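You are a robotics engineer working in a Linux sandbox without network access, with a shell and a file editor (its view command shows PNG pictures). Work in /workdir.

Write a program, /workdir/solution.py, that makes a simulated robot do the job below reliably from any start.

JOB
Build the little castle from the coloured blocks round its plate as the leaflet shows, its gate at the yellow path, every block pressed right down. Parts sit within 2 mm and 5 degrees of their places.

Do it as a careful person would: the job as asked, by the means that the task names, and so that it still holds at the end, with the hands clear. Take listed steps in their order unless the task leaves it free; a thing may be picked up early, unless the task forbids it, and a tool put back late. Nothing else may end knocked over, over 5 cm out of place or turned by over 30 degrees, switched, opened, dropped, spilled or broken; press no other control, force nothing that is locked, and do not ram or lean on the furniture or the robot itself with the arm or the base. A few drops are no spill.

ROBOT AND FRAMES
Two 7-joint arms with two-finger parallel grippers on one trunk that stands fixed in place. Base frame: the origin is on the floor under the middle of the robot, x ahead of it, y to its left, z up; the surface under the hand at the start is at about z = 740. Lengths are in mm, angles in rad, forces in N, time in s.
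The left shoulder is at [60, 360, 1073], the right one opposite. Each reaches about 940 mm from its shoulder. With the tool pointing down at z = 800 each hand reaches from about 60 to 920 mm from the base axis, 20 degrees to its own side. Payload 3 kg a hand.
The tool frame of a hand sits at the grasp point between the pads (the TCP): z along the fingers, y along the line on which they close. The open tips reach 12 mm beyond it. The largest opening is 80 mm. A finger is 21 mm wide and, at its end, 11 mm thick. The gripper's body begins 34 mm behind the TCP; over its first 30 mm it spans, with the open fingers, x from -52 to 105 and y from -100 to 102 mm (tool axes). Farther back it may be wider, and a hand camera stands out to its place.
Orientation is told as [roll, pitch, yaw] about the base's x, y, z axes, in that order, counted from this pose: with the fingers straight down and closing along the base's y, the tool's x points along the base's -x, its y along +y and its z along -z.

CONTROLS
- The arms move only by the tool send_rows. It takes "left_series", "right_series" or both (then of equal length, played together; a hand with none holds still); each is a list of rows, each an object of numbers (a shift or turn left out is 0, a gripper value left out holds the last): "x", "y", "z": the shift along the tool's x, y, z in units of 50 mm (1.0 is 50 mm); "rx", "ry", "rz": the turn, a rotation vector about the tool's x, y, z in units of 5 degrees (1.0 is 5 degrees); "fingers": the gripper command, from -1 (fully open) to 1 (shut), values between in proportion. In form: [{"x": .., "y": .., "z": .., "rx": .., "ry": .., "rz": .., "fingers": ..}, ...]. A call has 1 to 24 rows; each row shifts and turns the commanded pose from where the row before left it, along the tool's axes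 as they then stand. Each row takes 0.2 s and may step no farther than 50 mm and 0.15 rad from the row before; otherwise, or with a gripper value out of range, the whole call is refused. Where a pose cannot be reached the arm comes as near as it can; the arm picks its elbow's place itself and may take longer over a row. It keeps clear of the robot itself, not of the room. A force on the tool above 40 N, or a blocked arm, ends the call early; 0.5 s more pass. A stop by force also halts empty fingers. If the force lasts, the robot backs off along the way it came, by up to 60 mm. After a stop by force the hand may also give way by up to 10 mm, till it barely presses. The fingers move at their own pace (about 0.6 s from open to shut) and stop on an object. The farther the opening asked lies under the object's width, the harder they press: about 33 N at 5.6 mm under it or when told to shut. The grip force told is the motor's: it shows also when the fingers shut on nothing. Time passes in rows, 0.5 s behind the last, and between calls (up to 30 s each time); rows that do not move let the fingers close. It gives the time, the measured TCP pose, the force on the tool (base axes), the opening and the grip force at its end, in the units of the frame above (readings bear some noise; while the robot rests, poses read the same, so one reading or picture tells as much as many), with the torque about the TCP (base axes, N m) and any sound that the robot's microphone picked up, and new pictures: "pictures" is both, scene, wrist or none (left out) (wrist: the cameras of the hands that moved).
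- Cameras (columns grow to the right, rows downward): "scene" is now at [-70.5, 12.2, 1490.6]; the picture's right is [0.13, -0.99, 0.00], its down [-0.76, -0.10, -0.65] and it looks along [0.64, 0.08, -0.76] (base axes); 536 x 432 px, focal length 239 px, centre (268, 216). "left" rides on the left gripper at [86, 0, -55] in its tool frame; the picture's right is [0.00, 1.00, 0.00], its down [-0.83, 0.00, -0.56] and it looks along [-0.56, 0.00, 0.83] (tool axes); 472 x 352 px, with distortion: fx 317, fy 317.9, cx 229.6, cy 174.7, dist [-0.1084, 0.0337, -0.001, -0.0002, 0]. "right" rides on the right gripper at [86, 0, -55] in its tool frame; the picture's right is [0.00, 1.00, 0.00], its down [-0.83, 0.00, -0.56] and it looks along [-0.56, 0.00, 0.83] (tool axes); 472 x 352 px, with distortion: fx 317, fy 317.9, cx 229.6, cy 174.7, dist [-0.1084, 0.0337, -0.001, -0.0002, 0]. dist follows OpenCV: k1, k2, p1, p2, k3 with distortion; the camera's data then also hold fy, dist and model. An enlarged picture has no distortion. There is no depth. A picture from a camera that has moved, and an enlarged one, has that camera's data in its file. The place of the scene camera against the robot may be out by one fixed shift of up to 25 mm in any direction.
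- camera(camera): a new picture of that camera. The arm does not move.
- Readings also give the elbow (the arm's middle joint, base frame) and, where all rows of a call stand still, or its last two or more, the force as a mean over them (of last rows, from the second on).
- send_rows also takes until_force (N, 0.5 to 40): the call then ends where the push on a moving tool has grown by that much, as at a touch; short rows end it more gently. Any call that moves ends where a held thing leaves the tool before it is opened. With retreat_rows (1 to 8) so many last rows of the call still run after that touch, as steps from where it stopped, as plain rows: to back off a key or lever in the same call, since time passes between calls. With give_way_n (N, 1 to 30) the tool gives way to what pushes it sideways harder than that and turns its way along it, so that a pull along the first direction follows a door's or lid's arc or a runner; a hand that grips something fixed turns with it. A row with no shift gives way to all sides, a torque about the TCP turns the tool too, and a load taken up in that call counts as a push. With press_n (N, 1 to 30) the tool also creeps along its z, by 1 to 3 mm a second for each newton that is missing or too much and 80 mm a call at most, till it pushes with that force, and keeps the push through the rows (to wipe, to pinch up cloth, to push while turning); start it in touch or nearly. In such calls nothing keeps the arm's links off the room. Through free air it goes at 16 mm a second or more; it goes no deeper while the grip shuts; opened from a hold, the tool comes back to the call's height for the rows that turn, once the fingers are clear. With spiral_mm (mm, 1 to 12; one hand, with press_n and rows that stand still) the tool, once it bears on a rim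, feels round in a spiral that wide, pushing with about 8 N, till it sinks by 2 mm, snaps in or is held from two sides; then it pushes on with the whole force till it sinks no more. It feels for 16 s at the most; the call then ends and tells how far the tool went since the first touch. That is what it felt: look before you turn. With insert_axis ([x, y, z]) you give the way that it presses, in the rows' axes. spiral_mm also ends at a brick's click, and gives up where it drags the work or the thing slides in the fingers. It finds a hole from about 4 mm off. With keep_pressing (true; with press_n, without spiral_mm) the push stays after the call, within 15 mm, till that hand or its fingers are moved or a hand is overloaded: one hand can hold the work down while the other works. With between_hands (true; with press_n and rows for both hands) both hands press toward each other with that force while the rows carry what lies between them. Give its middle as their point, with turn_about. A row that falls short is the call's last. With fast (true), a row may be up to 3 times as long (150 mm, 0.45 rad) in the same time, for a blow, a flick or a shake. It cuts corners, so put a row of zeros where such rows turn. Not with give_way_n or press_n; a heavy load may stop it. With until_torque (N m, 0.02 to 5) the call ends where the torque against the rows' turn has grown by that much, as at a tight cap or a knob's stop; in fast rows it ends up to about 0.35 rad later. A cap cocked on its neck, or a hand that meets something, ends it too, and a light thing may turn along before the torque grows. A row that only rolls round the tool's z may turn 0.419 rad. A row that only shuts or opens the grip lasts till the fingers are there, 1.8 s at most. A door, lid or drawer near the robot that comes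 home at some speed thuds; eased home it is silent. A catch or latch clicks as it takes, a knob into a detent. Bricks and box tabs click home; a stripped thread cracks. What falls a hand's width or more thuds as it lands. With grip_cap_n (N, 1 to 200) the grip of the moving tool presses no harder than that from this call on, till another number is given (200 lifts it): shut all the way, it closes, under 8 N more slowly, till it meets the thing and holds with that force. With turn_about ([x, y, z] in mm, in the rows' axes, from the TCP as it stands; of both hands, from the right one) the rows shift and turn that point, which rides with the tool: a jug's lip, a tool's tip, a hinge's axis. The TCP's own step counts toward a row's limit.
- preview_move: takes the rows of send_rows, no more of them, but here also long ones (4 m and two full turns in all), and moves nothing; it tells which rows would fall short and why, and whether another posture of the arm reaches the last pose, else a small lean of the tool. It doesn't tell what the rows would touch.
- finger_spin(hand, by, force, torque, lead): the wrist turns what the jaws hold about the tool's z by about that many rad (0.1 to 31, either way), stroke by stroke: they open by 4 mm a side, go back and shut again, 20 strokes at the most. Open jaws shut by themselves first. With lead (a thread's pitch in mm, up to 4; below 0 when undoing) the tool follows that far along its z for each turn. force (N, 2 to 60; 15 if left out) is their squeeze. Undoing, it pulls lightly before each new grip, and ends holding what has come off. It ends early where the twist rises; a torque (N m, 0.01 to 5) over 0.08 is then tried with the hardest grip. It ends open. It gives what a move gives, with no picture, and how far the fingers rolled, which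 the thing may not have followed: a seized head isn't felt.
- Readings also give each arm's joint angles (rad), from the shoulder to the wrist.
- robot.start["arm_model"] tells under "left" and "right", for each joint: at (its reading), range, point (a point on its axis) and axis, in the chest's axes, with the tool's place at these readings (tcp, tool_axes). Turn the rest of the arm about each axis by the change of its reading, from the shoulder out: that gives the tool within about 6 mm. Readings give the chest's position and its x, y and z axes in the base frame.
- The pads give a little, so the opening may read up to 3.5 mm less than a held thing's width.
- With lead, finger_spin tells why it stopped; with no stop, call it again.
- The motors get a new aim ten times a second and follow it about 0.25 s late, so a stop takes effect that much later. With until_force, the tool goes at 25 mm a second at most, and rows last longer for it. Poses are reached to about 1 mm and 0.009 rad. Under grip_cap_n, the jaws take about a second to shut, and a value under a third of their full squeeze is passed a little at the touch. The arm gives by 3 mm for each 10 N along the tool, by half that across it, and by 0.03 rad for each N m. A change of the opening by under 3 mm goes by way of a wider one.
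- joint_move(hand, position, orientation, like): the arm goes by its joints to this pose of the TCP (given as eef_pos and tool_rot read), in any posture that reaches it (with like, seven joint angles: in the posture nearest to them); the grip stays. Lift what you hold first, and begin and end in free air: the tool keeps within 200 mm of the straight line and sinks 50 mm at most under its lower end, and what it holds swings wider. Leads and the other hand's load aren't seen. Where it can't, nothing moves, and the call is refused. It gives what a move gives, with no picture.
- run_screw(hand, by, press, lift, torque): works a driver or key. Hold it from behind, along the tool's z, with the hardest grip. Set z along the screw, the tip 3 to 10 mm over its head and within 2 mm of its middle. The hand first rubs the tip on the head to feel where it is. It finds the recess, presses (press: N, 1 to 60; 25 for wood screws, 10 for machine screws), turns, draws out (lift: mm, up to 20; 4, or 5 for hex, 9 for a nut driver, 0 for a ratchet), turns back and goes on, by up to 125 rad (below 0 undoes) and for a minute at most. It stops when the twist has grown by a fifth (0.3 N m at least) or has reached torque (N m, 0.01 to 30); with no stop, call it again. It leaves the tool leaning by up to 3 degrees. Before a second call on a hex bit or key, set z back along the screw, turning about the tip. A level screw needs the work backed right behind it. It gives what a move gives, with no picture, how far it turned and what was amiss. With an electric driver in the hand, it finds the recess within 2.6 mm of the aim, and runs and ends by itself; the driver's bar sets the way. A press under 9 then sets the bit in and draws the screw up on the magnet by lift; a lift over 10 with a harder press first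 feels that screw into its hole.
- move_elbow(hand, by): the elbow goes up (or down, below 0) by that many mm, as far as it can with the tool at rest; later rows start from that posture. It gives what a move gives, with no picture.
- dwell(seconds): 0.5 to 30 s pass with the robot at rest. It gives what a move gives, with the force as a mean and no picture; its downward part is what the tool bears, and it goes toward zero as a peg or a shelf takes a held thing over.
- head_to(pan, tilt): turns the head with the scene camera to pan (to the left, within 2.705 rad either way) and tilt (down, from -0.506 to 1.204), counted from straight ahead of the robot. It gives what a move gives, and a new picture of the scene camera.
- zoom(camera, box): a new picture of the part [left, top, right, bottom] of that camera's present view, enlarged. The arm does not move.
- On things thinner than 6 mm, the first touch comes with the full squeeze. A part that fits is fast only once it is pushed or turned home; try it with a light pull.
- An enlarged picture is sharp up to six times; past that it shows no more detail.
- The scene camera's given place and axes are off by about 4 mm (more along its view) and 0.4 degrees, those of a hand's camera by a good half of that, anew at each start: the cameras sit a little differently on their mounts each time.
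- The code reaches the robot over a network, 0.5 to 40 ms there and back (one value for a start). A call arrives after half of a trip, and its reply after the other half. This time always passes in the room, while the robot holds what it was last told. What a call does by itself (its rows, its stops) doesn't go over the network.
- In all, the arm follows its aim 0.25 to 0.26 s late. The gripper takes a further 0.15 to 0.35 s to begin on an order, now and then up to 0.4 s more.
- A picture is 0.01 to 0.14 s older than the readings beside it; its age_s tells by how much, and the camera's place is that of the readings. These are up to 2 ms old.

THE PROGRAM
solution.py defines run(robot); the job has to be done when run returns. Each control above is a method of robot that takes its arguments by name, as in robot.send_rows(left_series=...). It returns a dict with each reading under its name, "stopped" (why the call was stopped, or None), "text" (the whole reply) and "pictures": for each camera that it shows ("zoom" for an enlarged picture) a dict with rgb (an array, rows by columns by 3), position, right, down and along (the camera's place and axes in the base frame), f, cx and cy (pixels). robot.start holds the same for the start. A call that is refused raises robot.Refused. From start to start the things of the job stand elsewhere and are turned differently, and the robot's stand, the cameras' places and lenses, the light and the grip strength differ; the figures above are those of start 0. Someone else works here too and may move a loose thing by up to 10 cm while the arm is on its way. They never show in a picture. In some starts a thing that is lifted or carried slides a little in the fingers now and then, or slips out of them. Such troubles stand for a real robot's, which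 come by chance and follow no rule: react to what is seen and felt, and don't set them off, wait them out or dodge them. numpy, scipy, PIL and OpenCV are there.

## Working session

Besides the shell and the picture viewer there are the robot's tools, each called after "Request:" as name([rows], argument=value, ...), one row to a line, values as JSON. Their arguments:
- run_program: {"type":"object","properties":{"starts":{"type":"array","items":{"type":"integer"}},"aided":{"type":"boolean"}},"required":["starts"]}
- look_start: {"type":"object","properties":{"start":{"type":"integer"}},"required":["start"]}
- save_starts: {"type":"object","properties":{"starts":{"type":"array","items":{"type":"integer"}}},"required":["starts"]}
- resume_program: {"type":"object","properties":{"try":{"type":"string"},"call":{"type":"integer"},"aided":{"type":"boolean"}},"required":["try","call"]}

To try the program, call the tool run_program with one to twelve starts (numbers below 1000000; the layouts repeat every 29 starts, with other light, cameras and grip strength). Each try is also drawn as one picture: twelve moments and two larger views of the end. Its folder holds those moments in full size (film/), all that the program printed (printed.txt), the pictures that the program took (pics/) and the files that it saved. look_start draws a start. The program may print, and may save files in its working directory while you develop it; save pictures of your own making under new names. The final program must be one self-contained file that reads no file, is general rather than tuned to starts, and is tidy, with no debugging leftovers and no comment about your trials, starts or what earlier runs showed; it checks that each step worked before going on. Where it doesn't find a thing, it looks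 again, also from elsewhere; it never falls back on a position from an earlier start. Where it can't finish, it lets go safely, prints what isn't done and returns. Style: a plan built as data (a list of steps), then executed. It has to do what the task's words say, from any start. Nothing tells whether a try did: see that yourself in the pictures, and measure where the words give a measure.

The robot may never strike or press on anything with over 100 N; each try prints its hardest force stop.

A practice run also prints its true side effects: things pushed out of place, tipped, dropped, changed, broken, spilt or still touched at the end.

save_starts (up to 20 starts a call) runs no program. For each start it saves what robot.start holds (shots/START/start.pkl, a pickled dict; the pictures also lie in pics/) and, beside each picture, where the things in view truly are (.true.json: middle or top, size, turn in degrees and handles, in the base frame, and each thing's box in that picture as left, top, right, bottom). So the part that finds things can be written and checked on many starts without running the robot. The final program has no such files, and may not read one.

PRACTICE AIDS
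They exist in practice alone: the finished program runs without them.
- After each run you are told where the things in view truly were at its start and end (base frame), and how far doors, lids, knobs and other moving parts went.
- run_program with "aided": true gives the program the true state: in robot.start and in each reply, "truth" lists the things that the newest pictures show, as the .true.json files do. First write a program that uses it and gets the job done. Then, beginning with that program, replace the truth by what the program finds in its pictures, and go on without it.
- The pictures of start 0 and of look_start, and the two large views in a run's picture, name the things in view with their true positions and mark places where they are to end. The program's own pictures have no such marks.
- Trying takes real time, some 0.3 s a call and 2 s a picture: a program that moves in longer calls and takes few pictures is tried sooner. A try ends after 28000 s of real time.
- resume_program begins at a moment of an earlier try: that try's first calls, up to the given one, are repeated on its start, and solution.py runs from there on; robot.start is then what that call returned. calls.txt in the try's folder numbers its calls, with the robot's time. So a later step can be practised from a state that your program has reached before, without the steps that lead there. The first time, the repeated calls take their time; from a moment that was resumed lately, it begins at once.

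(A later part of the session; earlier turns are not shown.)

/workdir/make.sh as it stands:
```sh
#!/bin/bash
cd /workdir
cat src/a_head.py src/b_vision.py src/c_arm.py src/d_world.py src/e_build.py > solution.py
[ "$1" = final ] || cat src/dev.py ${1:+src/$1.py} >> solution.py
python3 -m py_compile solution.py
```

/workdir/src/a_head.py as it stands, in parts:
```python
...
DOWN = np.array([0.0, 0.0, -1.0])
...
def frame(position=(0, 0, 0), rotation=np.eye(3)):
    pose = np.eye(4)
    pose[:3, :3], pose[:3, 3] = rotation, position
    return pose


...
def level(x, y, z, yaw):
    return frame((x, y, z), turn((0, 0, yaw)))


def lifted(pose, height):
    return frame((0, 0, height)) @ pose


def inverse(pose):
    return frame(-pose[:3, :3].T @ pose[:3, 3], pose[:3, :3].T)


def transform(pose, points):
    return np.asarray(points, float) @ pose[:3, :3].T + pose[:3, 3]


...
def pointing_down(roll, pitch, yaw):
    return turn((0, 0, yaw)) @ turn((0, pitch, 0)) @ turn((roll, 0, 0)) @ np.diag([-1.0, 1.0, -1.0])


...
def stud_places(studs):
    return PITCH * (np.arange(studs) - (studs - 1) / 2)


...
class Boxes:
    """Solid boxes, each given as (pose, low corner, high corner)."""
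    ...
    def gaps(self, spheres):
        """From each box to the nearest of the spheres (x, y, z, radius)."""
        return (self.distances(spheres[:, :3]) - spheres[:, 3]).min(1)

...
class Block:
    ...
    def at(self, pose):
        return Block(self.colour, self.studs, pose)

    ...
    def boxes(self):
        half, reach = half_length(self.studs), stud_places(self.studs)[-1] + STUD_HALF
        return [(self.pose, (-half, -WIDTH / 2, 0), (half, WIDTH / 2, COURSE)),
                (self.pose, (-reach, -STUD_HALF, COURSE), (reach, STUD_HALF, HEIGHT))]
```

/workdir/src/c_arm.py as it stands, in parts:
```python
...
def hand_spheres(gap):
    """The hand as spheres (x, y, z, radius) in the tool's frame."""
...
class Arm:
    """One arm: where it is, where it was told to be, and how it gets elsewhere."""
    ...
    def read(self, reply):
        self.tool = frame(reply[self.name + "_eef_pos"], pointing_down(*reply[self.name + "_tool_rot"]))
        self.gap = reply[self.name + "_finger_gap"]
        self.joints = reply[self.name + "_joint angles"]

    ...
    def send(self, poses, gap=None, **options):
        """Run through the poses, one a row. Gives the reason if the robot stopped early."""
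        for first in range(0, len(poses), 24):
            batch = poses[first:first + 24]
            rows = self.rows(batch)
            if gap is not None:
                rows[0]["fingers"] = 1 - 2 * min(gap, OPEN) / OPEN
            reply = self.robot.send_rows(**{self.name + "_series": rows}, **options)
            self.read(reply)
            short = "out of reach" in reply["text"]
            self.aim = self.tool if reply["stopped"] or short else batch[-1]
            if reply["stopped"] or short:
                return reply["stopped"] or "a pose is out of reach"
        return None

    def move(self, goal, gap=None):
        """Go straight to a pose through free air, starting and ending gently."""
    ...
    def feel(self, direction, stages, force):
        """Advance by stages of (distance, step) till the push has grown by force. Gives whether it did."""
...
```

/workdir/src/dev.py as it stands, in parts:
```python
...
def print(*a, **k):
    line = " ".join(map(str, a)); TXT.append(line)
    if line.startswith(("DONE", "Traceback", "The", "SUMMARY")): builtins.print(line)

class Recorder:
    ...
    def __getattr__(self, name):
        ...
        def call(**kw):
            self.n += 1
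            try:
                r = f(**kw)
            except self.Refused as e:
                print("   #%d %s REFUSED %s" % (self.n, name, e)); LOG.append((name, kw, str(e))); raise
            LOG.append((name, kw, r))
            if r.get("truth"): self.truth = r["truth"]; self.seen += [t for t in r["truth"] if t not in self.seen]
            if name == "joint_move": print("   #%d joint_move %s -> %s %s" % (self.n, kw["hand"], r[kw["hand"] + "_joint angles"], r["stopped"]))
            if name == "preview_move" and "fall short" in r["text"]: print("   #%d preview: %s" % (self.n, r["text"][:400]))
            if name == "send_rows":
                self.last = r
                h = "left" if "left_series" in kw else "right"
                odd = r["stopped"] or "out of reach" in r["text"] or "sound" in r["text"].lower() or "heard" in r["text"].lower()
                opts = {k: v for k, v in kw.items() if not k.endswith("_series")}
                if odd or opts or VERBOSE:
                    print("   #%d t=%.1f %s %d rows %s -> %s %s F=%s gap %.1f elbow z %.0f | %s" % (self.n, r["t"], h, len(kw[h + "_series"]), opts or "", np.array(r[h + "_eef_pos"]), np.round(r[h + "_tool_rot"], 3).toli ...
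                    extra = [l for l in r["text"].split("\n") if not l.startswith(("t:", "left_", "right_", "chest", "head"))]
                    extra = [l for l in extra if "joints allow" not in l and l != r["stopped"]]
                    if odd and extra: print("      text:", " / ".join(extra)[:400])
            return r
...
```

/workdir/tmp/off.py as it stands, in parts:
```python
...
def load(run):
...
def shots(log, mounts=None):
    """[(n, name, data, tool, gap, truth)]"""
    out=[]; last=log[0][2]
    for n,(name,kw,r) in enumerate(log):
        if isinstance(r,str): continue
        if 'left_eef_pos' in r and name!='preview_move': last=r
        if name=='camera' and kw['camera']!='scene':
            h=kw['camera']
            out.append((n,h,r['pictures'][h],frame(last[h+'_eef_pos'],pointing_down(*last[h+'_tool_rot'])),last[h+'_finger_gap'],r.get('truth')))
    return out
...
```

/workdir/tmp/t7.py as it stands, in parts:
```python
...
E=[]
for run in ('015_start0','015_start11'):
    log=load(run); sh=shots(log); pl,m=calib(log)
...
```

```bash
cd /workdir; for s in 0 11 5 18 3 8 10; do echo "--- $s"; grep -E "^Step|TRUE ODD|NOT UPR|Traceback" runs/016_start$s/dev.txt | sed 's/stopped in row//; s/; the commanded pose is now the measured one//; s/.size.: \[[^]]*\], //; s/castle block//' | cut -c1-170 | uniq -c; done
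```

```text
--- 0
      1 Step 3, red 3-stud block:  14 (left hand): the held thing left the tool.
      1 Step 6, red 4-stud block:  1 (right hand): the held thing left the tool.
      1       red4 c=[ 694.7 -199.9  756. ] yaw -75.8 NOT UPRIGHT z=[-0.97 -0.24  0.  ]
      1       TRUE ODD {'name': 'four-stud ', 'centre': [694.0, -199.0, 756.0], 'yaw': -76.0, 'tilt': 90, 'foot_top_z': [740.0, 773.0]}
      1  #398 move 6.2s RELAY right red4 c=[ 694.7 -199.9  756. ] yaw -75.8 NOT UPRIGHT z=[-0.97 -0.24  0.  ] grasp [52.28  5.13 29.  ] lean 52 open 80 -> red4 c=[ 712.4 -197.8  
      1   #401 confirm red4 c=[ 694.  -199.1  756. ] yaw -75.8 NOT UPRIGHT z=[-0.97 -0.25  0.  ] moved [-0.7  0.8  0. ] | truth four- d=[ 0.  -0.1  0. ] dyaw 0.2 tilt 90
      1   #411 release red4 c=[ 713.3 -198.   804.8] yaw 89.9 NOT UPRIGHT z=[ 1. -0.  0.]
      1  #414 move 2.9s RELAY right red4 c=[ 712.4 -197.8  805.6] yaw 180.0 NOT UPRIGHT z=[ 1. -0.  0.] grasp [56.58  0.   33.75] lean 30 open 56 -> red4 c=[ 703.4 -197.8  769. ]
      1   #417 confirm red4 c=[ 713.  -199.2  805.6] yaw 179.9 NOT UPRIGHT z=[ 1. -0.  0.] moved [ 0.5 -1.4  0. ] | truth four- d=[ 1.  -0.2 -0.5] dyaw -0.1 tilt 90
--- 11
      1 Step 2, blue 3-stud block:  1 (left hand): the held thing left the tool.
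      1 Step 8, yellow 2-stud block:  11 (left hand): the held thing left the tool.
--- 5
      1 Step 7, blue 2-stud block: the block is not where it was.
--- 18
      1 Step 4, yellow 2-stud block: the block is not where it was.
      1 Step 7, blue 2-stud block:  2 (left hand): the held thing left the tool.
      1 Step 7, blue 2-stud block:  5 (left hand): the held thing left the tool.
      1 Step 8, yellow 2-stud block: the fingers met something on their way down.
--- 3
      1 Step 2, blue 3-stud block: the fingers met something on their way down.
      1 Step 2, blue 3-stud block: the block is not where it was.
      1 Step 3, red 3-stud block: a pose is out of reach.
      1       TRUE ODD {'name': 'three-stud ', 'centre': [451.0, -77.0, 778.0], 'yaw': 90.0, 'tilt': 0, 'foot_top_z': [749.0, 807.0]}
      1 Step 3, red 3-stud block: the block does not go onto its studs.
      1       TRUE ODD {'name': 'three-stud ', 'centre': [450.0, -77.0, 778.0], 'yaw': 90.0, 'tilt': 0, 'foot_top_z': [749.0, 807.0]}
      1 Step 3, red 3-stud block: the block does not go onto its studs.
      1       TRUE ODD {'name': 'three-stud ', 'centre': [451.0, -78.0, 778.0], 'yaw': 90.0, 'tilt': 0, 'foot_top_z': [749.0, 807.0]}
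      1 Step 3, red 3-stud block: the block does not go onto its studs.
      1       TRUE ODD {'name': 'three-stud ', 'centre': [450.0, -77.0, 778.0], 'yaw': 90.0, 'tilt': 0, 'foot_top_z': [749.0, 807.0]}
      1 Step 3, red 3-stud block: the block does not go onto its studs.
      1       TRUE ODD {'name': 'three-stud ', 'centre': [451.0, -77.0, 778.0], 'yaw': 90.0, 'tilt': 0, 'foot_top_z': [749.0, 807.0]}
      1 Step 3, red 3-stud block: the block does not go onto its studs.
      1       TRUE ODD {'name': 'three-stud ', 'centre': [451.0, -78.0, 778.0], 'yaw': 90.0, 'tilt': 0, 'foot_top_z': [749.0, 807.0]}
      1 Step 3, red 3-stud block: the block does not go onto its studs.
      1       TRUE ODD {'name': 'three-stud ', 'centre': [451.0, -77.0, 778.0], 'yaw': 90.0, 'tilt': 0, 'foot_top_z': [749.0, 807.0]}
      1 Step 3, red 3-stud block: the block does not go onto its studs.
      1       TRUE ODD {'name': 'three-stud ', 'centre': [451.0, -78.0, 778.0], 'yaw': 90.0, 'tilt': 0, 'foot_top_z': [749.0, 807.0]}
      1 Step 3, red 3-stud block: the block does not go onto its studs.
      1       TRUE ODD {'name': 'three-stud ', 'centre': [451.0, -77.0, 778.0], 'yaw': 90.0, 'tilt': 0, 'foot_top_z': [749.0, 807.0]}
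      1 Step 3, red 3-stud block: the block does not go onto its studs.
      1       TRUE ODD {'name': 'three-stud ', 'centre': [451.0, -78.0, 778.0], 'yaw': 90.0, 'tilt': 0, 'foot_top_z': [749.0, 807.0]}
      1 Step 3, red 3-stud block: the block does not go onto its studs.
      1       TRUE ODD {'name': 'three-stud ', 'centre': [451.0, -78.0, 778.0], 'yaw': 90.0, 'tilt': 0, 'foot_top_z': [749.0, 807.0]}
      1 Step 3, red 3-stud block: the block does not go onto its studs.
--- 8
     12 Step 7, blue 2-stud block: the fingers met something on their way down.
--- 10
      1 Step 2, blue 3-stud block: the block is not where it was.
     12 Step 8, yellow 1-stud block: the fingers met something on their way down.
```

```bash
cd /workdir; f=runs/016_start3/dev.txt; n=$(grep -n "a pose is out of reach" $f | head -1 | cut -d: -f1); sed -n "$((n-14)),$((n+2))p" $f | cut -c1-260; echo; grep -B8 -m1 "pick: the fingers met" $f | cut -c1-230;  echo ---- 8; grep -B5 "pick: the fingers met" runs/016_start8/dev.txt | grep -E "move|rescue|until|confirm" | head -16 | cut -c1-230; echo ---- 10;  grep -B5 "pick: the fingers met" runs/016_start10/dev.txt | grep -E "move|rescue|until|confirm" | head -12 | cut -c1-230; echo --- 18;  grep -B5 "pick: the fingers met" runs/016_start18/dev.txt | grep -E "move|rescue|until|confirm" | head -12 | cut -c1-230
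```

```text
  #186 release blue3 c=[ 516.9 -275.5  776.8] yaw -0.1
   #190 t=454.9 right 19 rows {'until_force': 22.0} -> [ 483.9 -276.4  819.1] [0.0, -0.002, -0.002] F=[-0.3  0.2  1.8] gap 0.0 elbow z 1364 | stopped in row 15 (right hand): touch
   #193 t=460.9 right 19 rows {'until_force': 22.0} -> [ 550.4 -275.5  818.8] [0.0, -0.004, -0.002] F=[-0.9  0.8  1.5] gap 0.0 elbow z 1345 | stopped in row 16 (right hand): touch
  #195 tamp [ 0.  -0.3]
== #195 t=463 Slot(step=3, colour=2, studs=3, column=0, row=0, course=0, runs='across')
 #197 move 1.0s FINAL left red3 c=[535.7 256.1 769. ] yaw 37.3 grasp [-8.  0. 36.] lean 0 open 56 -> red3 c=[451.1 -77.4 778.1] yaw 89.9
  #200 confirm red3 c=[534.6 256.6 769. ] yaw 37.0 moved [-1.1  0.5  0. ] | truth three d=[-0.4  0.6  0. ] dyaw -0.0 tilt 0
   #203 t=480.1 left 10 rows {'until_force': 6} -> [527.2 252.2 777.2] [-0.002, -0.001, -2.498] F=[0.8 0.5 0.3] gap 56.0 elbow z 1291 | 
  #209 load True shift [0.49 0.   2.04] pitch -3.1 | truth three d=[ 0.3  0.7 -0.2] dyaw -0.2 tilt 3
   #211 t=491.8 left 8 rows {'until_force': 6} -> [447.8 -88.  815.3] [0.0, 0.054, -1.567] F=[-1.1  0.1 -1.1] gap 31.8 elbow z 1095 | 
   #213 t=497.2 left 23 rows {'until_force': 16.0} -> [450.7 -86.3 788.5] [-0.009, 0.056, -1.569] F=[-4.1 -0.2  1.5] gap 31.8 elbow z 1067 | stopped in row 19 (left hand): touch
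  #213 release red3 c=[450.6 -77.1 778.2] yaw 90.1
   #216 t=501.3 left 2 rows  -> [ 452.9 -102.1  838.3] [0.005, 0.014, -1.569] F=[ 0.9  0.4 -0.5] gap 0.0 elbow z 1032 | 
      text: left hand out of reach, approached as far as the arm can: row 2 (row 2: joint 1, 2 at its end (1 is at the shoulder); short by 10.0 mm and 0.017 rad)
  !! #216 tamp: a pose is out of reach
Step 3, red 3-stud block: a pose is out of reach.
   #223 joint_move left -> [-0.047, -0.916, -0.353, 2.827, -0.3, 1.216, -0.159] None

  #83 confirm yellow2 c=[644.3 -58.6 769. ] yaw 91.6 moved [-0.4 -0.6  0. ] | truth two-s d=[ 0.3 -0.6  0. ] dyaw -0.4 tilt 0
   #85 t=242.3 right 10 rows {'until_force': 6} -> [644.7 -58.9 775.2] [0.009, 0.007, 1.593] F=[-0.3  0.3  0.5] gap 56.2 elbow z 1238 | 
  #89 load True shift [-0.84  0.    0.31] pitch -0.0 | truth two-s d=[ 0.2 -0.  -0.2] dyaw 0.1 tilt 0
   #91 t=255.2 right 24 rows {'until_force': 4} -> [651.5 -53.4 775.3] [-0.005, 0.005, 0.002] F=[ 0.5 -0.9 -0.1] gap 32.2 elbow z 1237 | stopped in row 17 (right hand): touch
  #91 release yellow2 c=[652.8 -53.4 768.5] yaw 0.1
 #95 move 1.0s FINAL left blue3 c=[724.8  76.1 769. ] yaw 23.3 grasp [-30.   0.  36.] lean 0 open 56 -> blue3 c=[517.1 -44.4 778.1] yaw -0.1
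  #98 confirm blue3 c=[724.3  75.9 769. ] yaw 22.9 moved [-0.6 -0.2  0. ] | truth three d=[ 0.3 -0.1  0. ] dyaw -0.1 tilt 0
   #101 t=277.3 left 10 rows {'until_force': 6} -> [696.7  62.2 778.1] [-0.002, -0.002, -2.738] F=[ 0.7 -0.6 -0.2] gap 55.9 elbow z 1214 | stopped in row 10 (left hand): touch
  !! #103 pick: the fingers met something on their way down
---- 8
 #405 move 1.1s FINAL left blue2 c=[635.7  -9.9 769. ] yaw 90.0 grasp [16. -0. 36.] lean 0 open 56 -> blue2 c=[ 450.7 -258.7  858.1] yaw 89.8
  #407 confirm blue2 c=[635.8  -8.2 769. ] yaw 89.9 moved [0.2 1.8 0. ] | truth two-s d=[-0.2  0.8  0. ] dyaw -0.1 tilt 0
   #410 t=825.9 left 10 rows {'until_force': 6} -> [636.6   7.9 792.8] [-0.005, -0.009, -1.574] F=[0.3 1.1 1.2] gap 56.1 elbow z 1241 | stopped in row 9 (left hand): touch
 #431 move 1.1s FINAL right blue2 c=[637.  -9. 769.] yaw 89.0 grasp [16.  0. 36.] lean 0 open 56 -> blue2 c=[ 450.7 -258.7  858.1] yaw 89.8
  #434 confirm blue2 c=[635.4  -8.6 769. ] yaw 89.7 moved [-1.7  0.4  0. ] | truth two-s d=[-0.6  0.4  0. ] dyaw -0.3 tilt 0
   #437 t=877.7 right 10 rows {'until_force': 6} -> [635.5   7.  790.9] [0.004, 0.009, 1.566] F=[0.6 0.8 0. ] gap 56.7 elbow z 1232 | stopped in row 10 (right hand): touch
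 #460 move 1.0s FINAL left blue2 c=[636.9  -9.  769. ] yaw 89.8 grasp [16. -0. 36.] lean 0 open 56 -> blue2 c=[ 450.7 -258.7  858.1] yaw 89.8
  #462 confirm blue2 c=[635.9  -8.2 769. ] yaw 89.9 moved [-1.   0.8  0. ] | truth two-s d=[-0.1  0.8  0. ] dyaw -0.1 tilt 0
   #464 t=931.4 left 10 rows {'until_force': 6} -> [636.9   9.5 787.9] [-0.016, -0.003, -1.576] F=[0.6 1.1 1.6] gap 56.0 elbow z 1241 | stopped in row 10 (left hand): touch
 #485 move 1.1s FINAL right blue2 c=[636.9  -9.  769. ] yaw 89.7 grasp [16.  0. 36.] lean 0 open 56 -> blue2 c=[ 450.7 -258.7  858.1] yaw 89.8
  #488 confirm blue2 c=[635.4  -8.6 769. ] yaw 89.6 moved [-1.6  0.4  0. ] | truth two-s d=[-0.6  0.4  0. ] dyaw -0.4 tilt 0
   #491 t=983.3 right 10 rows {'until_force': 6} -> [636.    9.  786.4] [0.011, 0.01, 1.56] F=[-0.1  0.8  0. ] gap 56.8 elbow z 1213 | stopped in row 9 (right hand): touch
 #515 move 1.1s FINAL left blue2 c=[636.6  -9.4 769. ] yaw 89.4 grasp [16. -0. 36.] lean 0 open 56 -> blue2 c=[ 450.7 -258.7  858.1] yaw 89.8
  #517 confirm blue2 c=[635.8  -8.3 769. ] yaw 89.8 moved [-0.8  1.1  0. ] | truth two-s d=[-0.2  0.7  0. ] dyaw -0.2 tilt 0
   #520 t=1038.8 left 10 rows {'until_force': 6} -> [637.5   7.5 790.9] [-0.007, -0.009, -1.574] F=[0.1 1.7 2.8] gap 55.9 elbow z 1243 | stopped in row 10 (left hand): touch
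 #541 move 1.2s FINAL right blue2 c=[637.   -9.1 769. ] yaw 89.7 grasp [16.  0. 36.] lean 0 open 56 -> blue2 c=[ 450.7 -258.7  858.1] yaw 89.8
---- 10
 #465 move 0.9s FINAL right yellow1 c=[ 691.8 -287.6  769. ] yaw 84.3 grasp [ 0.  0. 36.] lean 0 open 56 -> yellow1 c=[ 551.3 -225.5  898.2] yaw 90.1
  #467 confirm yellow1 c=[ 691.3 -287.5  769. ] yaw 81.2 moved [-0.5  0.1  0. ] | truth one-s d=[ 0.3 -0.5  0. ] dyaw -0.8 tilt 0
   #471 t=919.5 right 10 rows {'until_force': 6} -> [ 692.2 -288.   804.1] [0.0, -0.005, 1.412] F=[0.4 0.4 0.2] gap 56.1 elbow z 1273 | stopped in row 6 (right hand): touch
 #493 move 0.7s FINAL right yellow1 c=[ 691.5 -287.4  769. ] yaw 82.7 grasp [ 0.  0. 36.] lean 0 open 56 -> yellow1 c=[ 551.3 -225.5  898.2] yaw -89.9
  #496 confirm yellow1 c=[ 690.8 -287.2  769. ] yaw 83.5 moved [-0.7  0.2  0. ] | truth one-s d=[-0.2 -0.2  0. ] dyaw 1.5 tilt 0
   #498 t=965.4 right 10 rows {'until_force': 6} -> [ 690.4 -286.7  791.4] [0.0, 0.002, -1.679] F=[ 0.3 -1.3  2.6] gap 56.1 elbow z 1270 | stopped in row 9 (right hand): touch
 #520 move 0.5s FINAL right yellow1 c=[ 691.3 -287.5  769. ] yaw 172.4 grasp [ 0.  0. 36.] lean 0 open 56 -> yellow1 c=[ 551.3 -225.5  898.2] yaw -179.9
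  #522 confirm yellow1 c=[ 691.2 -287.8  769. ] yaw 172.3 moved [-0.2 -0.3  0. ] | truth one-s d=[ 0.2 -0.8 -0. ] dyaw 0.3 tilt 0
   #524 t=1010.3 right 10 rows {'until_force': 6} -> [ 691.  -287.   803.8] [0.003, 0.007, 1.438] F=[ 0.3 -1.   1. ] gap 56.1 elbow z 1275 | stopped in row 6 (right hand): touch
 #546 move 0.7s FINAL right yellow1 c=[ 691.4 -287.7  769. ] yaw 82.4 grasp [ 0.  0. 36.] lean 0 open 56 -> yellow1 c=[ 551.3 -225.5  898.2] yaw -89.9
  #549 confirm yellow1 c=[ 690.4 -287.   769. ] yaw 80.8 moved [-1.1  0.7  0. ] | truth one-s d=[-0.6 -0.   0. ] dyaw -1.2 tilt 0
   #553 t=1057.8 right 10 rows {'until_force': 6} -> [ 690.2 -287.8  794.7] [-0.004, 0.004, -1.73] F=[ 0.2 -0.3 -0.1] gap 56.3 elbow z 1272 | stopped in row 8 (right hand): touch
--- 18
 #546 move 1.2s FINAL left yellow2 c=[548.1 107.3 769. ] yaw 94.4 grasp [16. -0. 36.] lean 0 open 56 -> yellow2 c=[401.1 -60.  898.1] yaw 90.1
  #548 confirm yellow2 c=[547.2 106.7 769. ] yaw 94.5 moved [-0.9 -0.6  0. ] | truth two-s d=[ 0.2 -0.3  0. ] dyaw 0.5 tilt 0
   #550 t=1084.9 left 10 rows {'until_force': 6} -> [547.  122.6 785.7] [-0.007, -0.01, -1.504] F=[0.5 1.4 0.7] gap 56.0 elbow z 1310 | stopped in row 10 (left hand): touch
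```

```bash
cd /workdir/tmp; cat > t10.py <<'E'
from off import *
N={'one':1,'two':2,'three':3,'four':4}
for run,ns in (('016_start3',(101,)),('016_start8',(410,437,464,491)),('016_start10',(471,498,524,553)),('016_start18',(550,)),('015_start11',(333,639))):
    log=pickle.load(open(f'/workdir/runs/{run}/log.pkl','rb'))
    for n in ns:
        while not (log[n][0]=='send_rows' and log[n][2]['stopped']): n+=1
        name,kw,r=log[n]; h='left' if 'left_series' in kw else 'right'
        tool=frame(r[h+'_eef_pos'],pointing_down(*r[h+'_tool_rot']))
        seen=[]
        for _,_,q in log[max(n-60,0):n][::-1]:
            if isinstance(q,dict):
                for t in q.get('truth') or []:
                    if all(np.linalg.norm(np.subtract(t['centre'],u['centre']))>20 for u in seen): seen.append(t)
        print(run,n,h,'tool',tool[:3,3],np.degrees(r[h+'_tool_rot']),'F',r[h+'_force'],'T',r[h+'_ft_torque'],'gap',r[h+'_finger_gap'],np.array(r[h+'_joint angles']))
        sp=hand_spheres(round(r[h+'_finger_gap']))
        out=[]
        for t in seen:
            b=Block(0,N[t['name'].split('-')[0]],level(*t['centre'][:2],t['centre'][2]-29,np.radians(t['yaw'])))
            rel=b.at(inverse(tool)@b.pose); g=Boxes(rel.boxes()).gaps(sp).min()
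            out.append((g,b.studs,t['centre'],[transform(rel.pose,(x,0,58)).round() for x in stud_places(b.studs)]))
        for o in sorted(out,key=lambda o:o[0])[:3]: print('      gap %.1f'%o[0],*o[1:])
E
python3 t10.py; ls ../runs/016_start8/film
```

```text
016_start3 101 left tool [696.7  62.2 778.1] [  -0.11   -0.11 -156.88] F [0.7, -0.6, -0.2] T [0.02, 0.04, 0.03] gap 55.9 [ 0.53  0.88 -0.11  1.52  0.12  0.75 -2.37]
      gap 9.9 3 [724.0, 76.0, 769.0] [array([ 63.,  -2., -20.]), array([ 30.,  -2., -20.]), array([ -3.,  -2., -20.])]
      gap 14.9 2 [660.0, 192.0, 769.0] [array([  30., -145.,  -20.]), array([   5., -123.,  -20.])]
      gap 15.3 2 [653.0, -53.0, 843.0] [array([-70.,  95., -94.]), array([-101.,   82.,  -94.])]
016_start8 410 left tool [636.6   7.9 792.8] [ -0.29  -0.52 -90.18] F [0.3, 1.1, 1.2] T [-0.1, 0.12, 0.04] gap 56.1 [ 0.36  0.78  0.21  1.68 -0.21  0.7  -0.91]
      gap 6.4 1 [550.0, -44.0, 818.0] [array([-53., -87., -53.])]
      gap 11.4 2 [636.0, -9.0, 769.0] [array([-0., -1., -5.]), array([-33.,  -1.,  -5.])]
      gap 29.1 3 [517.0, -44.0, 778.0] [array([ -53., -152.,  -13.]), array([ -52., -120.,  -13.]), array([-52., -87., -13.])]
016_start8 437 right tool [635.5   7.  790.9] [ 0.23  0.52 89.73] F [0.6, 0.8, 0.0] T [-0.12, 0.16, -0.06] gap 56.7 [ 0.32  0.82  0.28  1.63 -0.31  0.74 -0.81]
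      gap 6.0 1 [549.0, -45.0, 818.0] [array([ 53.,  86., -55.])]
      gap 11.9 2 [636.0, -9.0, 769.0] [array([-0., -0., -7.]), array([33., -1., -7.])]
      gap 27.1 3 [517.0, -44.0, 778.0] [array([ 52., 151., -15.]), array([ 52., 118., -15.]), array([ 52.,  85., -15.])]
016_start8 464 left tool [636.9   9.5 787.9] [ -0.92  -0.17 -90.3 ] F [0.6, 1.1, 1.6] T [-0.13, 0.18, 0.04] gap 56.0 [ 0.42  0.79  0.13  1.67 -0.13  0.71 -0.96]
      gap 7.7 1 [549.0, -45.0, 818.0] [array([-55., -89., -58.])]
      gap 11.2 2 [636.0, -9.0, 769.0] [array([ -2.,  -1., -10.]), array([-35.,  -1., -10.])]
      gap 27.3 3 [517.0, -44.0, 778.0] [array([ -54., -153.,  -16.]), array([ -54., -120.,  -17.]), array([-54., -87., -18.])]
016_start8 491 right tool [636.    9.  786.4] [ 0.63  0.57 89.38] F [-0.1, 0.8, 0.0] T [-0.08, 0.04, -0.03] gap 56.8 [ 0.17  0.89  0.47  1.6  -0.51  0.8  -0.7 ]
      gap 7.8 1 [549.0, -45.0, 818.0] [array([ 56.,  87., -59.])]
      gap 12.2 2 [636.0, -9.0, 769.0] [array([  2.,   0., -12.]), array([ 35.,  -0., -11.])]
      gap 26.4 3 [517.0, -44.0, 778.0] [array([ 55., 152., -18.]), array([ 54., 119., -19.]), array([ 54.,  86., -19.])]
016_start10 471 right tool [ 692.2 -288.   804.1] [ 0.   -0.29 80.9 ] F [0.4, 0.4, 0.2] T [0.05, 0.03, -0.02] gap 56.1 [ 0.16  0.65 -0.05  1.87  0.06  0.62 -1.34]
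      gap 11.4 2 [567.0, -225.0, 818.0] [array([-45., 117., -43.]), array([-40., 150., -43.])]
      gap 12.6 1 [691.0, -287.0, 769.0] [array([-1.,  1.,  6.])]
      gap 13.0 1 [650.0, -225.0, 818.0] [array([-56.,  52., -43.])]
016_start10 498 right tool [ 690.4 -286.7  791.4] [  0.     0.11 -96.2 ] F [0.3, -1.3, 2.6] T [0.18, 0.09, 0.01] gap 56.1 [ 0.23  0.68 -0.12  1.87  0.13  0.61  1.71]
      gap 6.6 2 [567.0, -225.0, 818.0] [array([  50., -113.,  -56.]), array([  46., -146.,  -56.])]
      gap 8.6 1 [650.0, -225.0, 818.0] [array([ 57., -47., -55.])]
      gap 11.0 1 [691.0, -287.0, 769.0] [array([-0.,  1., -7.])]
016_start10 524 right tool [ 691.  -287.   803.8] [ 0.17  0.4  82.39] F [0.3, -1.0, 1.0] T [0.05, -0.01, 0.01] gap 56.1 [ 0.13  0.65 -0.02  1.87  0.01  0.63 -1.33]
      gap 11.1 2 [567.0, -225.0, 818.0] [array([-47., 115., -43.]), array([-43., 148., -43.])]
      gap 12.6 1 [649.0, -225.0, 818.0] [array([-56.,  50., -43.])]
      gap 14.0 1 [691.0, -287.0, 769.0] [array([-0., -0.,  6.])]
016_start10 553 right tool [ 690.2 -287.8  794.7] [ -0.23   0.23 -99.12] F [0.2, -0.3, -0.1] T [0.07, 0.01, -0.02] gap 56.3 [ 0.21  0.67 -0.09  1.87  0.11  0.61  1.77]
      gap 5.6 2 [567.0, -225.0, 818.0] [array([  45., -116.,  -52.]), array([  40., -148.,  -52.])]
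      gap 8.2 1 [650.0, -225.0, 818.0] [array([ 56., -50., -52.])]
      gap 11.3 1 [691.0, -287.0, 769.0] [array([ 1.,  1., -3.])]
016_start18 550 left tool [547.  122.6 785.7] [ -0.4   -0.57 -86.17] F [0.5, 1.4, 0.7] T [-0.12, 0.08, -0.01] gap 56.0 [ 0.5   0.5  -0.04  2.23  0.07  0.41 -1.11]
      gap 10.9 2 [547.0, 107.0, 769.0] [array([  1.,  -1., -12.]), array([-32.,  -1., -12.])]
      gap 15.5 1 [499.0, 56.0, 818.0] [array([-64., -53., -60.])]
      gap 16.3 2 [417.0, 56.0, 818.0] [array([ -57., -151.,  -60.]), array([ -59., -118.,  -60.])]
015_start11 333 right tool [849.7 -38.5 779.4] [ -0.11  37.41 163.12] F [0.3, 0.0, -0.3] T [0.0, 0.02, 0.0] gap 79.7 [ 0.3   1.31  0.25  0.87 -1.08  0.67 -1.76]
      gap 3.3 2 [750.0, -32.0, 769.0] [array([-76.,  12., -81.]), array([-56.,  33., -66.])]
      gap 7.2 2 [845.0, -37.0, 769.0] [array([  7., -17., -18.]), array([  7.,  16., -18.])]
      gap 39.1 1 [722.0, -168.0, 843.0] [array([ -11.,  161., -125.])]
015_start11 639 right tool [ 602.1 -241.6  820.7] [  0.74 -16.1   67.84] F [-0.5, -4.0, 1.5] T [0.33, 0.1, 0.25] gap 55.8 [-0.28  0.47  0.46  2.29  0.17  0.3  -1.23]
      gap 9.8 2 [551.0, -158.0, 858.0] [array([-89.,  86., -42.]), array([-60.,  73., -51.])]
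      gap 15.5 1 [602.0, -239.0, 769.0] [array([ 4.,  1., 22.])]
      gap 20.9 2 [567.0, -175.0, 818.0] [array([-60.,  42., -10.]), array([-48.,  73., -13.])]
00_0s.png
01_35s.png
02_74s.png
03_136s.png
04_237s.png
05_328s.png
06_506s.png
07_700s.png
08_922s.png
09_1085s.png
10_1272s.png
11_1420s.png
```

```bash
cd /workdir; sed -n '/pick: the fingers met/,/confirm: the block is not/p' runs/016_start3/dev.txt | head -30 | grep -E "blue3|!!" | cut -c1-200; tail -3 runs/016_start2/calls.txt; cat > src/probe.py <<'E'

def _run(robot):
    arm = Arm(robot, "left")
    top = np.array([450.9, 55.7, 967.0])
    R = pointing_down(0, 0, 0)
    arm.move(frame((450, 300, 1060), R), 40)
    out = []
    for sy in (0, -30, -55, -85, -105, -118):
        xs = [-75, -66, -58, -50, -42, -34, 34, 42, 50, 58, 66, 80, 100, 118]
        if sy <= -85: xs = [-66, -58, -50, -42, -30, 0, 30, 42, 50, 58, 66, 80]
        if sy == -118: xs = [-30, 0, 30]
        row = []
        for sx in xs:
            at = lambda z: frame((top[0] + sx, top[1] - sy, top[2] + z), R)
            if abs(arm.aim[0, 3] - at(0)[0, 3]) > 25 or abs(arm.aim[1, 3] - at(0)[1, 3]) > 5:
                arm.move(frame((arm.aim[0, 3], arm.aim[1, 3], top[2] + 25), R)); arm.move(at(25))
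            arm.move(at(-26))
            hit = arm.feel(DOWN, [(56, 2.4)], 2.5)
            p = transform(inverse(arm.tool), top)
            row.append("%d:%s" % (sx, "%.0f" % p[2] if hit else "-"))
            arm.move(at(-26))
        print("SUMMARY y", sy, " ".join(row))
    arm.move(lifted(arm.aim, 100))
E
./make.sh probe
```

```text
  !! #103 pick: the fingers met something on their way down
      blue3 c=[ 634.3 -613.2  769. ] yaw 36.0
      blue3 c=[724.4  76.  769. ] yaw 23.4
 #124 move 0.9s FINAL left blue3 c=[724.4  76.  769. ] yaw 23.4 grasp [-30.   0.  36.] lean 0 open 56 -> blue3 c=[517.1 -44.4 778.1] yaw -0.1
  #126 confirm blue3 c=[723.9  75.8 769. ] yaw 23.1 moved [-0.5 -0.1  0. ] | truth three d=[-0.1 -0.2  0. ] dyaw 0.1 tilt 0
  #136 release blue3 c=[516.3 -44.6 777.8] yaw 0.2
476 914.1 s send_rows
477 915.6 s send_rows
478 920.1 s send_rows
```

Request:
resume_program(try="016_start2", call=478)

```text
start 2: the program ran to its end; ended at 1458 s after 239 calls; force stops 0; side effects: none; picture: runs/017_start2/film.png
truly, at the start (base frame, mm): three-stud castle block middle [685.0, 178.0, 769.0], turned -88.0 degrees; three-stud castle block middle [688.0, -521.0, 769.0], turned 110.0 degrees; three-stud castle block middle [530.0, -284.0, 769.0], turned -83.0 degrees; three-stud castle block middle [467.0, 355.0, 769.0], turned 1.0 degrees; two-stud castle block middle [371.0, -318.0, 769.0], turned -82.0 degrees; two-stud castle block middle [678.0, 33.0, 769.0], turned -108.0 degrees; one-stud castle block middle [425.0, 198.0, 769.0], turned -82.0 degrees; one-stud castle block middle [608.0, -199.0, 769.0], turned -131.0 degrees; two-stud castle block middle [622.0, 186.0, 769.0], turned -111.0 degrees; two-stud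 castle block middle [498.0, -452.0, 769.0], turned -28.0 degrees; four-stud castle block middle [679.0, -301.0, 769.0], turned -95.0 degrees; two-stud castle block middle [540.0, 152.0, 769.0], turned -56.0 degrees; two-stud castle block middle [650.0, -69.0, 769.0], turned -71.0 degrees; one-stud castle block middle [622.0, -286.0, 769.0], turned -96.0 degrees; one-stud castle block middle [544.0, 283.0, 769.0], turned -25.0 degrees; two-stud castle block middle [642.0, 305.0, 769.0], turned -113.0 degrees
truly, at the end (base frame, mm): three-stud castle block middle [517.0, 55.0, 778.0], turned 0.0 degrees; three-stud castle block middle [516.0, -176.0, 778.0], turned -180.0 degrees; three-stud castle block middle [451.0, -142.0, 778.0], turned -90.0 degrees; three-stud castle block middle [451.0, 23.0, 778.0], turned -90.0 degrees; two-stud castle block middle [467.0, -175.0, 818.0], turned 0.0 degrees; two-stud castle block middle [453.0, -66.0, 915.0], turned -90.0 degrees; one-stud castle block middle [550.0, 49.0, 829.0], turned -90.0 degrees; one-stud castle block middle [549.0, -176.0, 818.0], turned -90.0 degrees; two-stud castle block middle [510.0, -4.0, 783.0], turned -95.0 degrees; two-stud castle block middle [451.0, -126.0, 818.0], turned -90.0 degrees; four-stud castle block middle [450.0, -59.0, 857.0], turned -90.0 degrees; two-stud castle block middle [455.0, 39.0, 828.0], turned -90.0 degrees; two-stud castle block middle [459.0, -161.0, 876.0], turned -89.0 degrees; one-stud castle block middle [452.0, -168.0, 926.0], turned -89.0 degrees; one-stud castle block middle [452.0, 58.0, 879.0], turned 1.0 degrees; two-stud castle block middle [111.0, -191.0, 62.0], turned -3.0 degrees
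SUMMARY y 0 -75:- -66:- -58:- -50:- -42:- -34:-57 34:-58 42:-57 50:- 58:- 66:- 80:- 100:- 118:-
SUMMARY y -30 -75:- -66:- -58:- -50:- -42:- -34:- 34:- 42:- 50:- 58:- 66:- 80:- 100:- 118:-
SUMMARY y -55 -75:- -66:- -58:- -50:- -42:- -34:- 34:- 42:- 50:- 58:- 66:- 80:- 100:- 118:-
SUMMARY y -85 -66:- -58:- -50:- -42:- -30:- 0:- 30:- 42:- 50:- 58:- 66:- 80:-
SUMMARY y -105 -66:- -58:- -50:- -42:- -30:- 0:- 30:- 42:- 50:- 58:- 66:- 80:-
SUMMARY y -118 -30:- 0:- 30:-
SUMMARY mishaps 0, not done 0
DONE calls 239 sim 1458 s real 344 s cpu 2 s
```

```bash
cd /workdir; ls; cat make.sh; wc -l src/*.py; cat src/a_head.py
```

```text
__pycache__
base.py
make.sh
pics
runs
shots
solution.py
src
start0
tmp
#!/bin/bash
cd /workdir
cat src/a_head.py src/b_vision.py src/c_arm.py src/d_world.py src/e_build.py > solution.py
[ "$1" = final ] || cat src/dev.py ${1:+src/$1.py} >> solution.py
python3 -m py_compile solution.py
  226 src/a_head.py
  415 src/b_vision.py
  192 src/c_arm.py
  173 src/d_world.py
  120 src/dev.py
  374 src/e_build.py
   23 src/probe.py
   12 src/surveyonly.py
 1535 total
"""Build the block castle that the leaflet shows.

The hand cameras are calibrated on the plate, the loose blocks are found by fitting their
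outlines, and each is then fetched, measured in the hand, pressed home and checked.
Lengths are in mm, angles in rad, forces in N. Poses are 4 x 4 matrices in the base frame.
"""
import itertools
from collections import namedtuple
from functools import lru_cache

import cv2
import numpy as np

# What a pixel shows.
WOOD, GREY, RED, GREEN, BLUE, YELLOW, UNSEEN = range(7)
COLOURS = {RED: "red", GREEN: "green", BLUE: "blue", YELLOW: "yellow"}
BACKGROUND = (WOOD, GREY)
BLEACHED_RIM = 3.5  # so much of a block's edge may lose its colour in glare or grazing light

# Seen from the path, columns 0..7 run left to right and rows 0..3 front to back.
# A slot names the first stud that its block covers and the way that the block runs from there.
Slot = namedtuple("Slot", "step colour studs column row course runs")
PLAN = [
    Slot(2, BLUE, 3, 0, 1, 0, "back"),
    Slot(2, BLUE, 3, 7, 1, 0, "back"),
    Slot(3, RED, 3, 0, 0, 0, "across"),
    Slot(3, RED, 3, 5, 0, 0, "across"),
    Slot(4, GREEN, 1, 0, 3, 1, "back"),
    Slot(4, GREEN, 1, 7, 3, 1, "back"),
    Slot(4, YELLOW, 2, 0, 0, 1, "back"),
    Slot(4, YELLOW, 2, 7, 0, 1, "back"),
    Slot(5, GREEN, 2, 1, 0, 1, "across"),
    Slot(5, GREEN, 2, 5, 0, 1, "across"),
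    Slot(6, RED, 4, 2, 0, 2, "across"),
    Slot(7, BLUE, 2, 0, 0, 2, "across"),
    Slot(7, BLUE, 2, 6, 0, 2, "across"),
    Slot(8, YELLOW, 1, 0, 0, 3, "across"),
    Slot(8, YELLOW, 2, 3, 0, 3, "across"),
    Slot(8, YELLOW, 1, 7, 0, 3, "across"),
    Slot(9, RED, 1, 0, 0, 4, "across"),
]

# A block's frame lies in the middle of its underside: x along it, z toward the studs.
PITCH = 33.0
WIDTH = 32.1
COURSE = 40.0
HEIGHT = 58.0
STUD_HALF = 13.85

# The plate's frame lies in the middle of its top face: x away from the path, y to the left.
TABLE_Z = 740.0
PLATE_HALF = (93.3, 147.3)
PLATE_THICK = 9.0
FIRST_ROW = -37.2
PATH_HALF, PATH_DEPTH = 31.1, 38.0

# The leaflet's frame lies in the middle of its lower edge: x toward its back.
LEAFLET_HALF, LEAFLET_LENGTH, LEAFLET_LEAN = 212.0, 300.0, 0.52

PAD_CENTRE = 3.5    # along the tool's z
FINGER_REACH = 12.0
GRIP_HEIGHT = 36.0  # of the TCP in a block: the fingertips clear the studs of the course below
HOVER = 75.0        # above a grasp or a seat, where the hand looks before it goes down
PRESS_FORCE, FIRM_FORCE = 16.0, 30.0
DOWN = np.array([0.0, 0.0, -1.0])
ATTEMPTS = 12  # moves and mishaps allowed for one slot


class Mishap(Exception):
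    """A step did not go as planned."""


# ---------------------------------------------------------------- geometry

def turn(vector):
    return cv2.Rodrigues(np.asarray(vector, float))[0]


def turn_vector(rotation):
    sine = (rotation - rotation.T)[[2, 0, 1], [1, 2, 0]] / 2
    length = np.linalg.norm(sine)
    angle = np.arctan2(length, (np.trace(rotation) - 1) / 2)
    return sine * angle / length if length > 1e-9 else cv2.Rodrigues(rotation)[0][:, 0]


def frame(position=(0, 0, 0), rotation=np.eye(3)):
    pose = np.eye(4)
    pose[:3, :3], pose[:3, 3] = rotation, position
    return pose


def spin(vector):
    return frame(rotation=turn(vector))


def level(x, y, z, yaw):
    return frame((x, y, z), turn((0, 0, yaw)))


def lifted(pose, height):
    return frame((0, 0, height)) @ pose


def inverse(pose):
    return frame(-pose[:3, :3].T @ pose[:3, 3], pose[:3, :3].T)


def transform(pose, points):
    return np.asarray(points, float) @ pose[:3, :3].T + pose[:3, 3]


def heading(pose):
    return np.arctan2(pose[1, 0], pose[0, 0])


def wrap(angle):
    return (angle + np.pi) % (2 * np.pi) - np.pi


def apart(first, second):
    """The distance and the angle between two poses."""
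    step = inverse(first) @ second
    return np.linalg.norm(step[:3, 3]), np.linalg.norm(turn_vector(step[:3, :3]))


def pointing_down(roll, pitch, yaw):
    return turn((0, 0, yaw)) @ turn((0, pitch, 0)) @ turn((roll, 0, 0)) @ np.diag([-1.0, 1.0, -1.0])


def corners(low, high):
    return np.array(list(itertools.product(*zip(low, high))), float)


# A shape is a list of convex parts, each given by its vertices.

def rounded_rectangle(half_x, half_y, radius, z):
    return np.array([(sx * (half_x - radius + radius * np.cos(a)), sy * (half_y - radius + radius * np.sin(a)), z)
                     for sx in (1, -1) for sy in (1, -1) for a in np.linspace(0, np.pi / 2, 3)])


def stud_part(x, y, base):
    angles = np.linspace(0, 2 * np.pi, 24, endpoint=False)
    ring = np.c_[np.cos(angles), np.sin(angles)]
    ring /= (np.abs(ring) ** 2.7).sum(1, keepdims=True) ** (1 / 2.7)
    profile = [(STUD_HALF, 0.0)] + [(STUD_HALF - 7 * (1 - np.cos(a)), 12.3 + 7 * np.sin(a))
                                    for a in np.linspace(0, np.pi / 2, 5)]
    return np.vstack([np.c_[ring * half + (x, y), np.full(len(ring), base + z)] for half, z in profile])


def half_length(studs):
    return (PITCH * (studs - 1) + WIDTH) / 2


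def stud_places(studs):
    return PITCH * (np.arange(studs) - (studs - 1) / 2)


@lru_cache(None)
def block_shape(studs):
    body = np.vstack([rounded_rectangle(half_length(studs) - inset, WIDTH / 2 - inset, 2, z)
                      for inset, z in ((0, 0), (0, COURSE - 2), (2, COURSE))])
    return [body] + [stud_part(x, 0, COURSE) for x in stud_places(studs)]


PLATE_SHAPE = [np.vstack([rounded_rectangle(*PLATE_HALF, 3, z) for z in (-0.5, 0.5 - PLATE_THICK)])] + [
    stud_part(FIRST_ROW + PITCH * row, y, 0) for row in range(4) for y in stud_places(8)]
PATH_SHAPE = [corners((-PLATE_HALF[0], -PATH_HALF, 0), (PATH_DEPTH - PLATE_HALF[0], PATH_HALF, 0.1))]
LEAFLET_SHAPE = [transform(spin((0, LEAFLET_LEAN, 0)), corners((0, -LEAFLET_HALF, 0), (2, LEAFLET_HALF, LEAFLET_LENGTH)))]


class Boxes:
    """Solid boxes, each given as (pose, low corner, high corner)."""

    def __init__(self, boxes):
        self.into = np.array([inverse(pose @ frame(np.add(low, high) / 2)) for pose, low, high in boxes])
        self.half = np.array([np.subtract(high, low) / 2 for _, low, high in boxes])[:, None]

    def local(self, points):
        return points @ self.into[:, :3, :3].transpose(0, 2, 1) + self.into[:, None, :3, 3]

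    def distances(self, points):
        """From each box to each point; below zero inside."""
        beyond = np.abs(self.local(points)) - self.half
        return np.sqrt((np.maximum(beyond, 0) ** 2).sum(2)) + np.minimum(beyond.max(2), 0)

    def distance(self, points):
        return self.distances(points).min(0)

    def gaps(self, spheres):
        """From each box to the nearest of the spheres (x, y, z, radius)."""
        return (self.distances(spheres[:, :3]) - spheres[:, 3]).min(1)

    def hide(self, points, eye):
        """Which of the points a box hides from the eye."""
        start = self.local(eye[None])
        way = self.local(points) - start + 1e-9
        first, second = (-self.half - start) / way, (self.half - start) / way
        enters, leaves = np.minimum(first, second).max(2), np.maximum(first, second).min(2)
        return ((enters < leaves) & (enters < 0.99) & (leaves > 0)).any(0)


class Block:
    def __init__(self, colour, studs, pose):
        self.colour, self.studs, self.pose = colour, studs, pose
        self.shape = block_shape(studs)

    def at(self, pose):
        return Block(self.colour, self.studs, pose)

    def centre(self):
        return transform(self.pose, (0, 0, HEIGHT / 2))

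    def upright(self):
        return self.pose[2, 2] > 0.98

    def crown(self):
        """The shape of whatever is uppermost. Only that keeps its colour: the sides may mirror the table."""
        up = self.pose[2, :3]
        top = (self.shape[0] @ up).max() - 1
        return [part + np.maximum(top - part @ up, 0)[:, None] * up for part in self.shape]

    def boxes(self):
        half, reach = half_length(self.studs), stud_places(self.studs)[-1] + STUD_HALF
        return [(self.pose, (-half, -WIDTH / 2, 0), (half, WIDTH / 2, COURSE)),
                (self.pose, (-reach, -STUD_HALF, COURSE), (reach, STUD_HALF, HEIGHT))]
```

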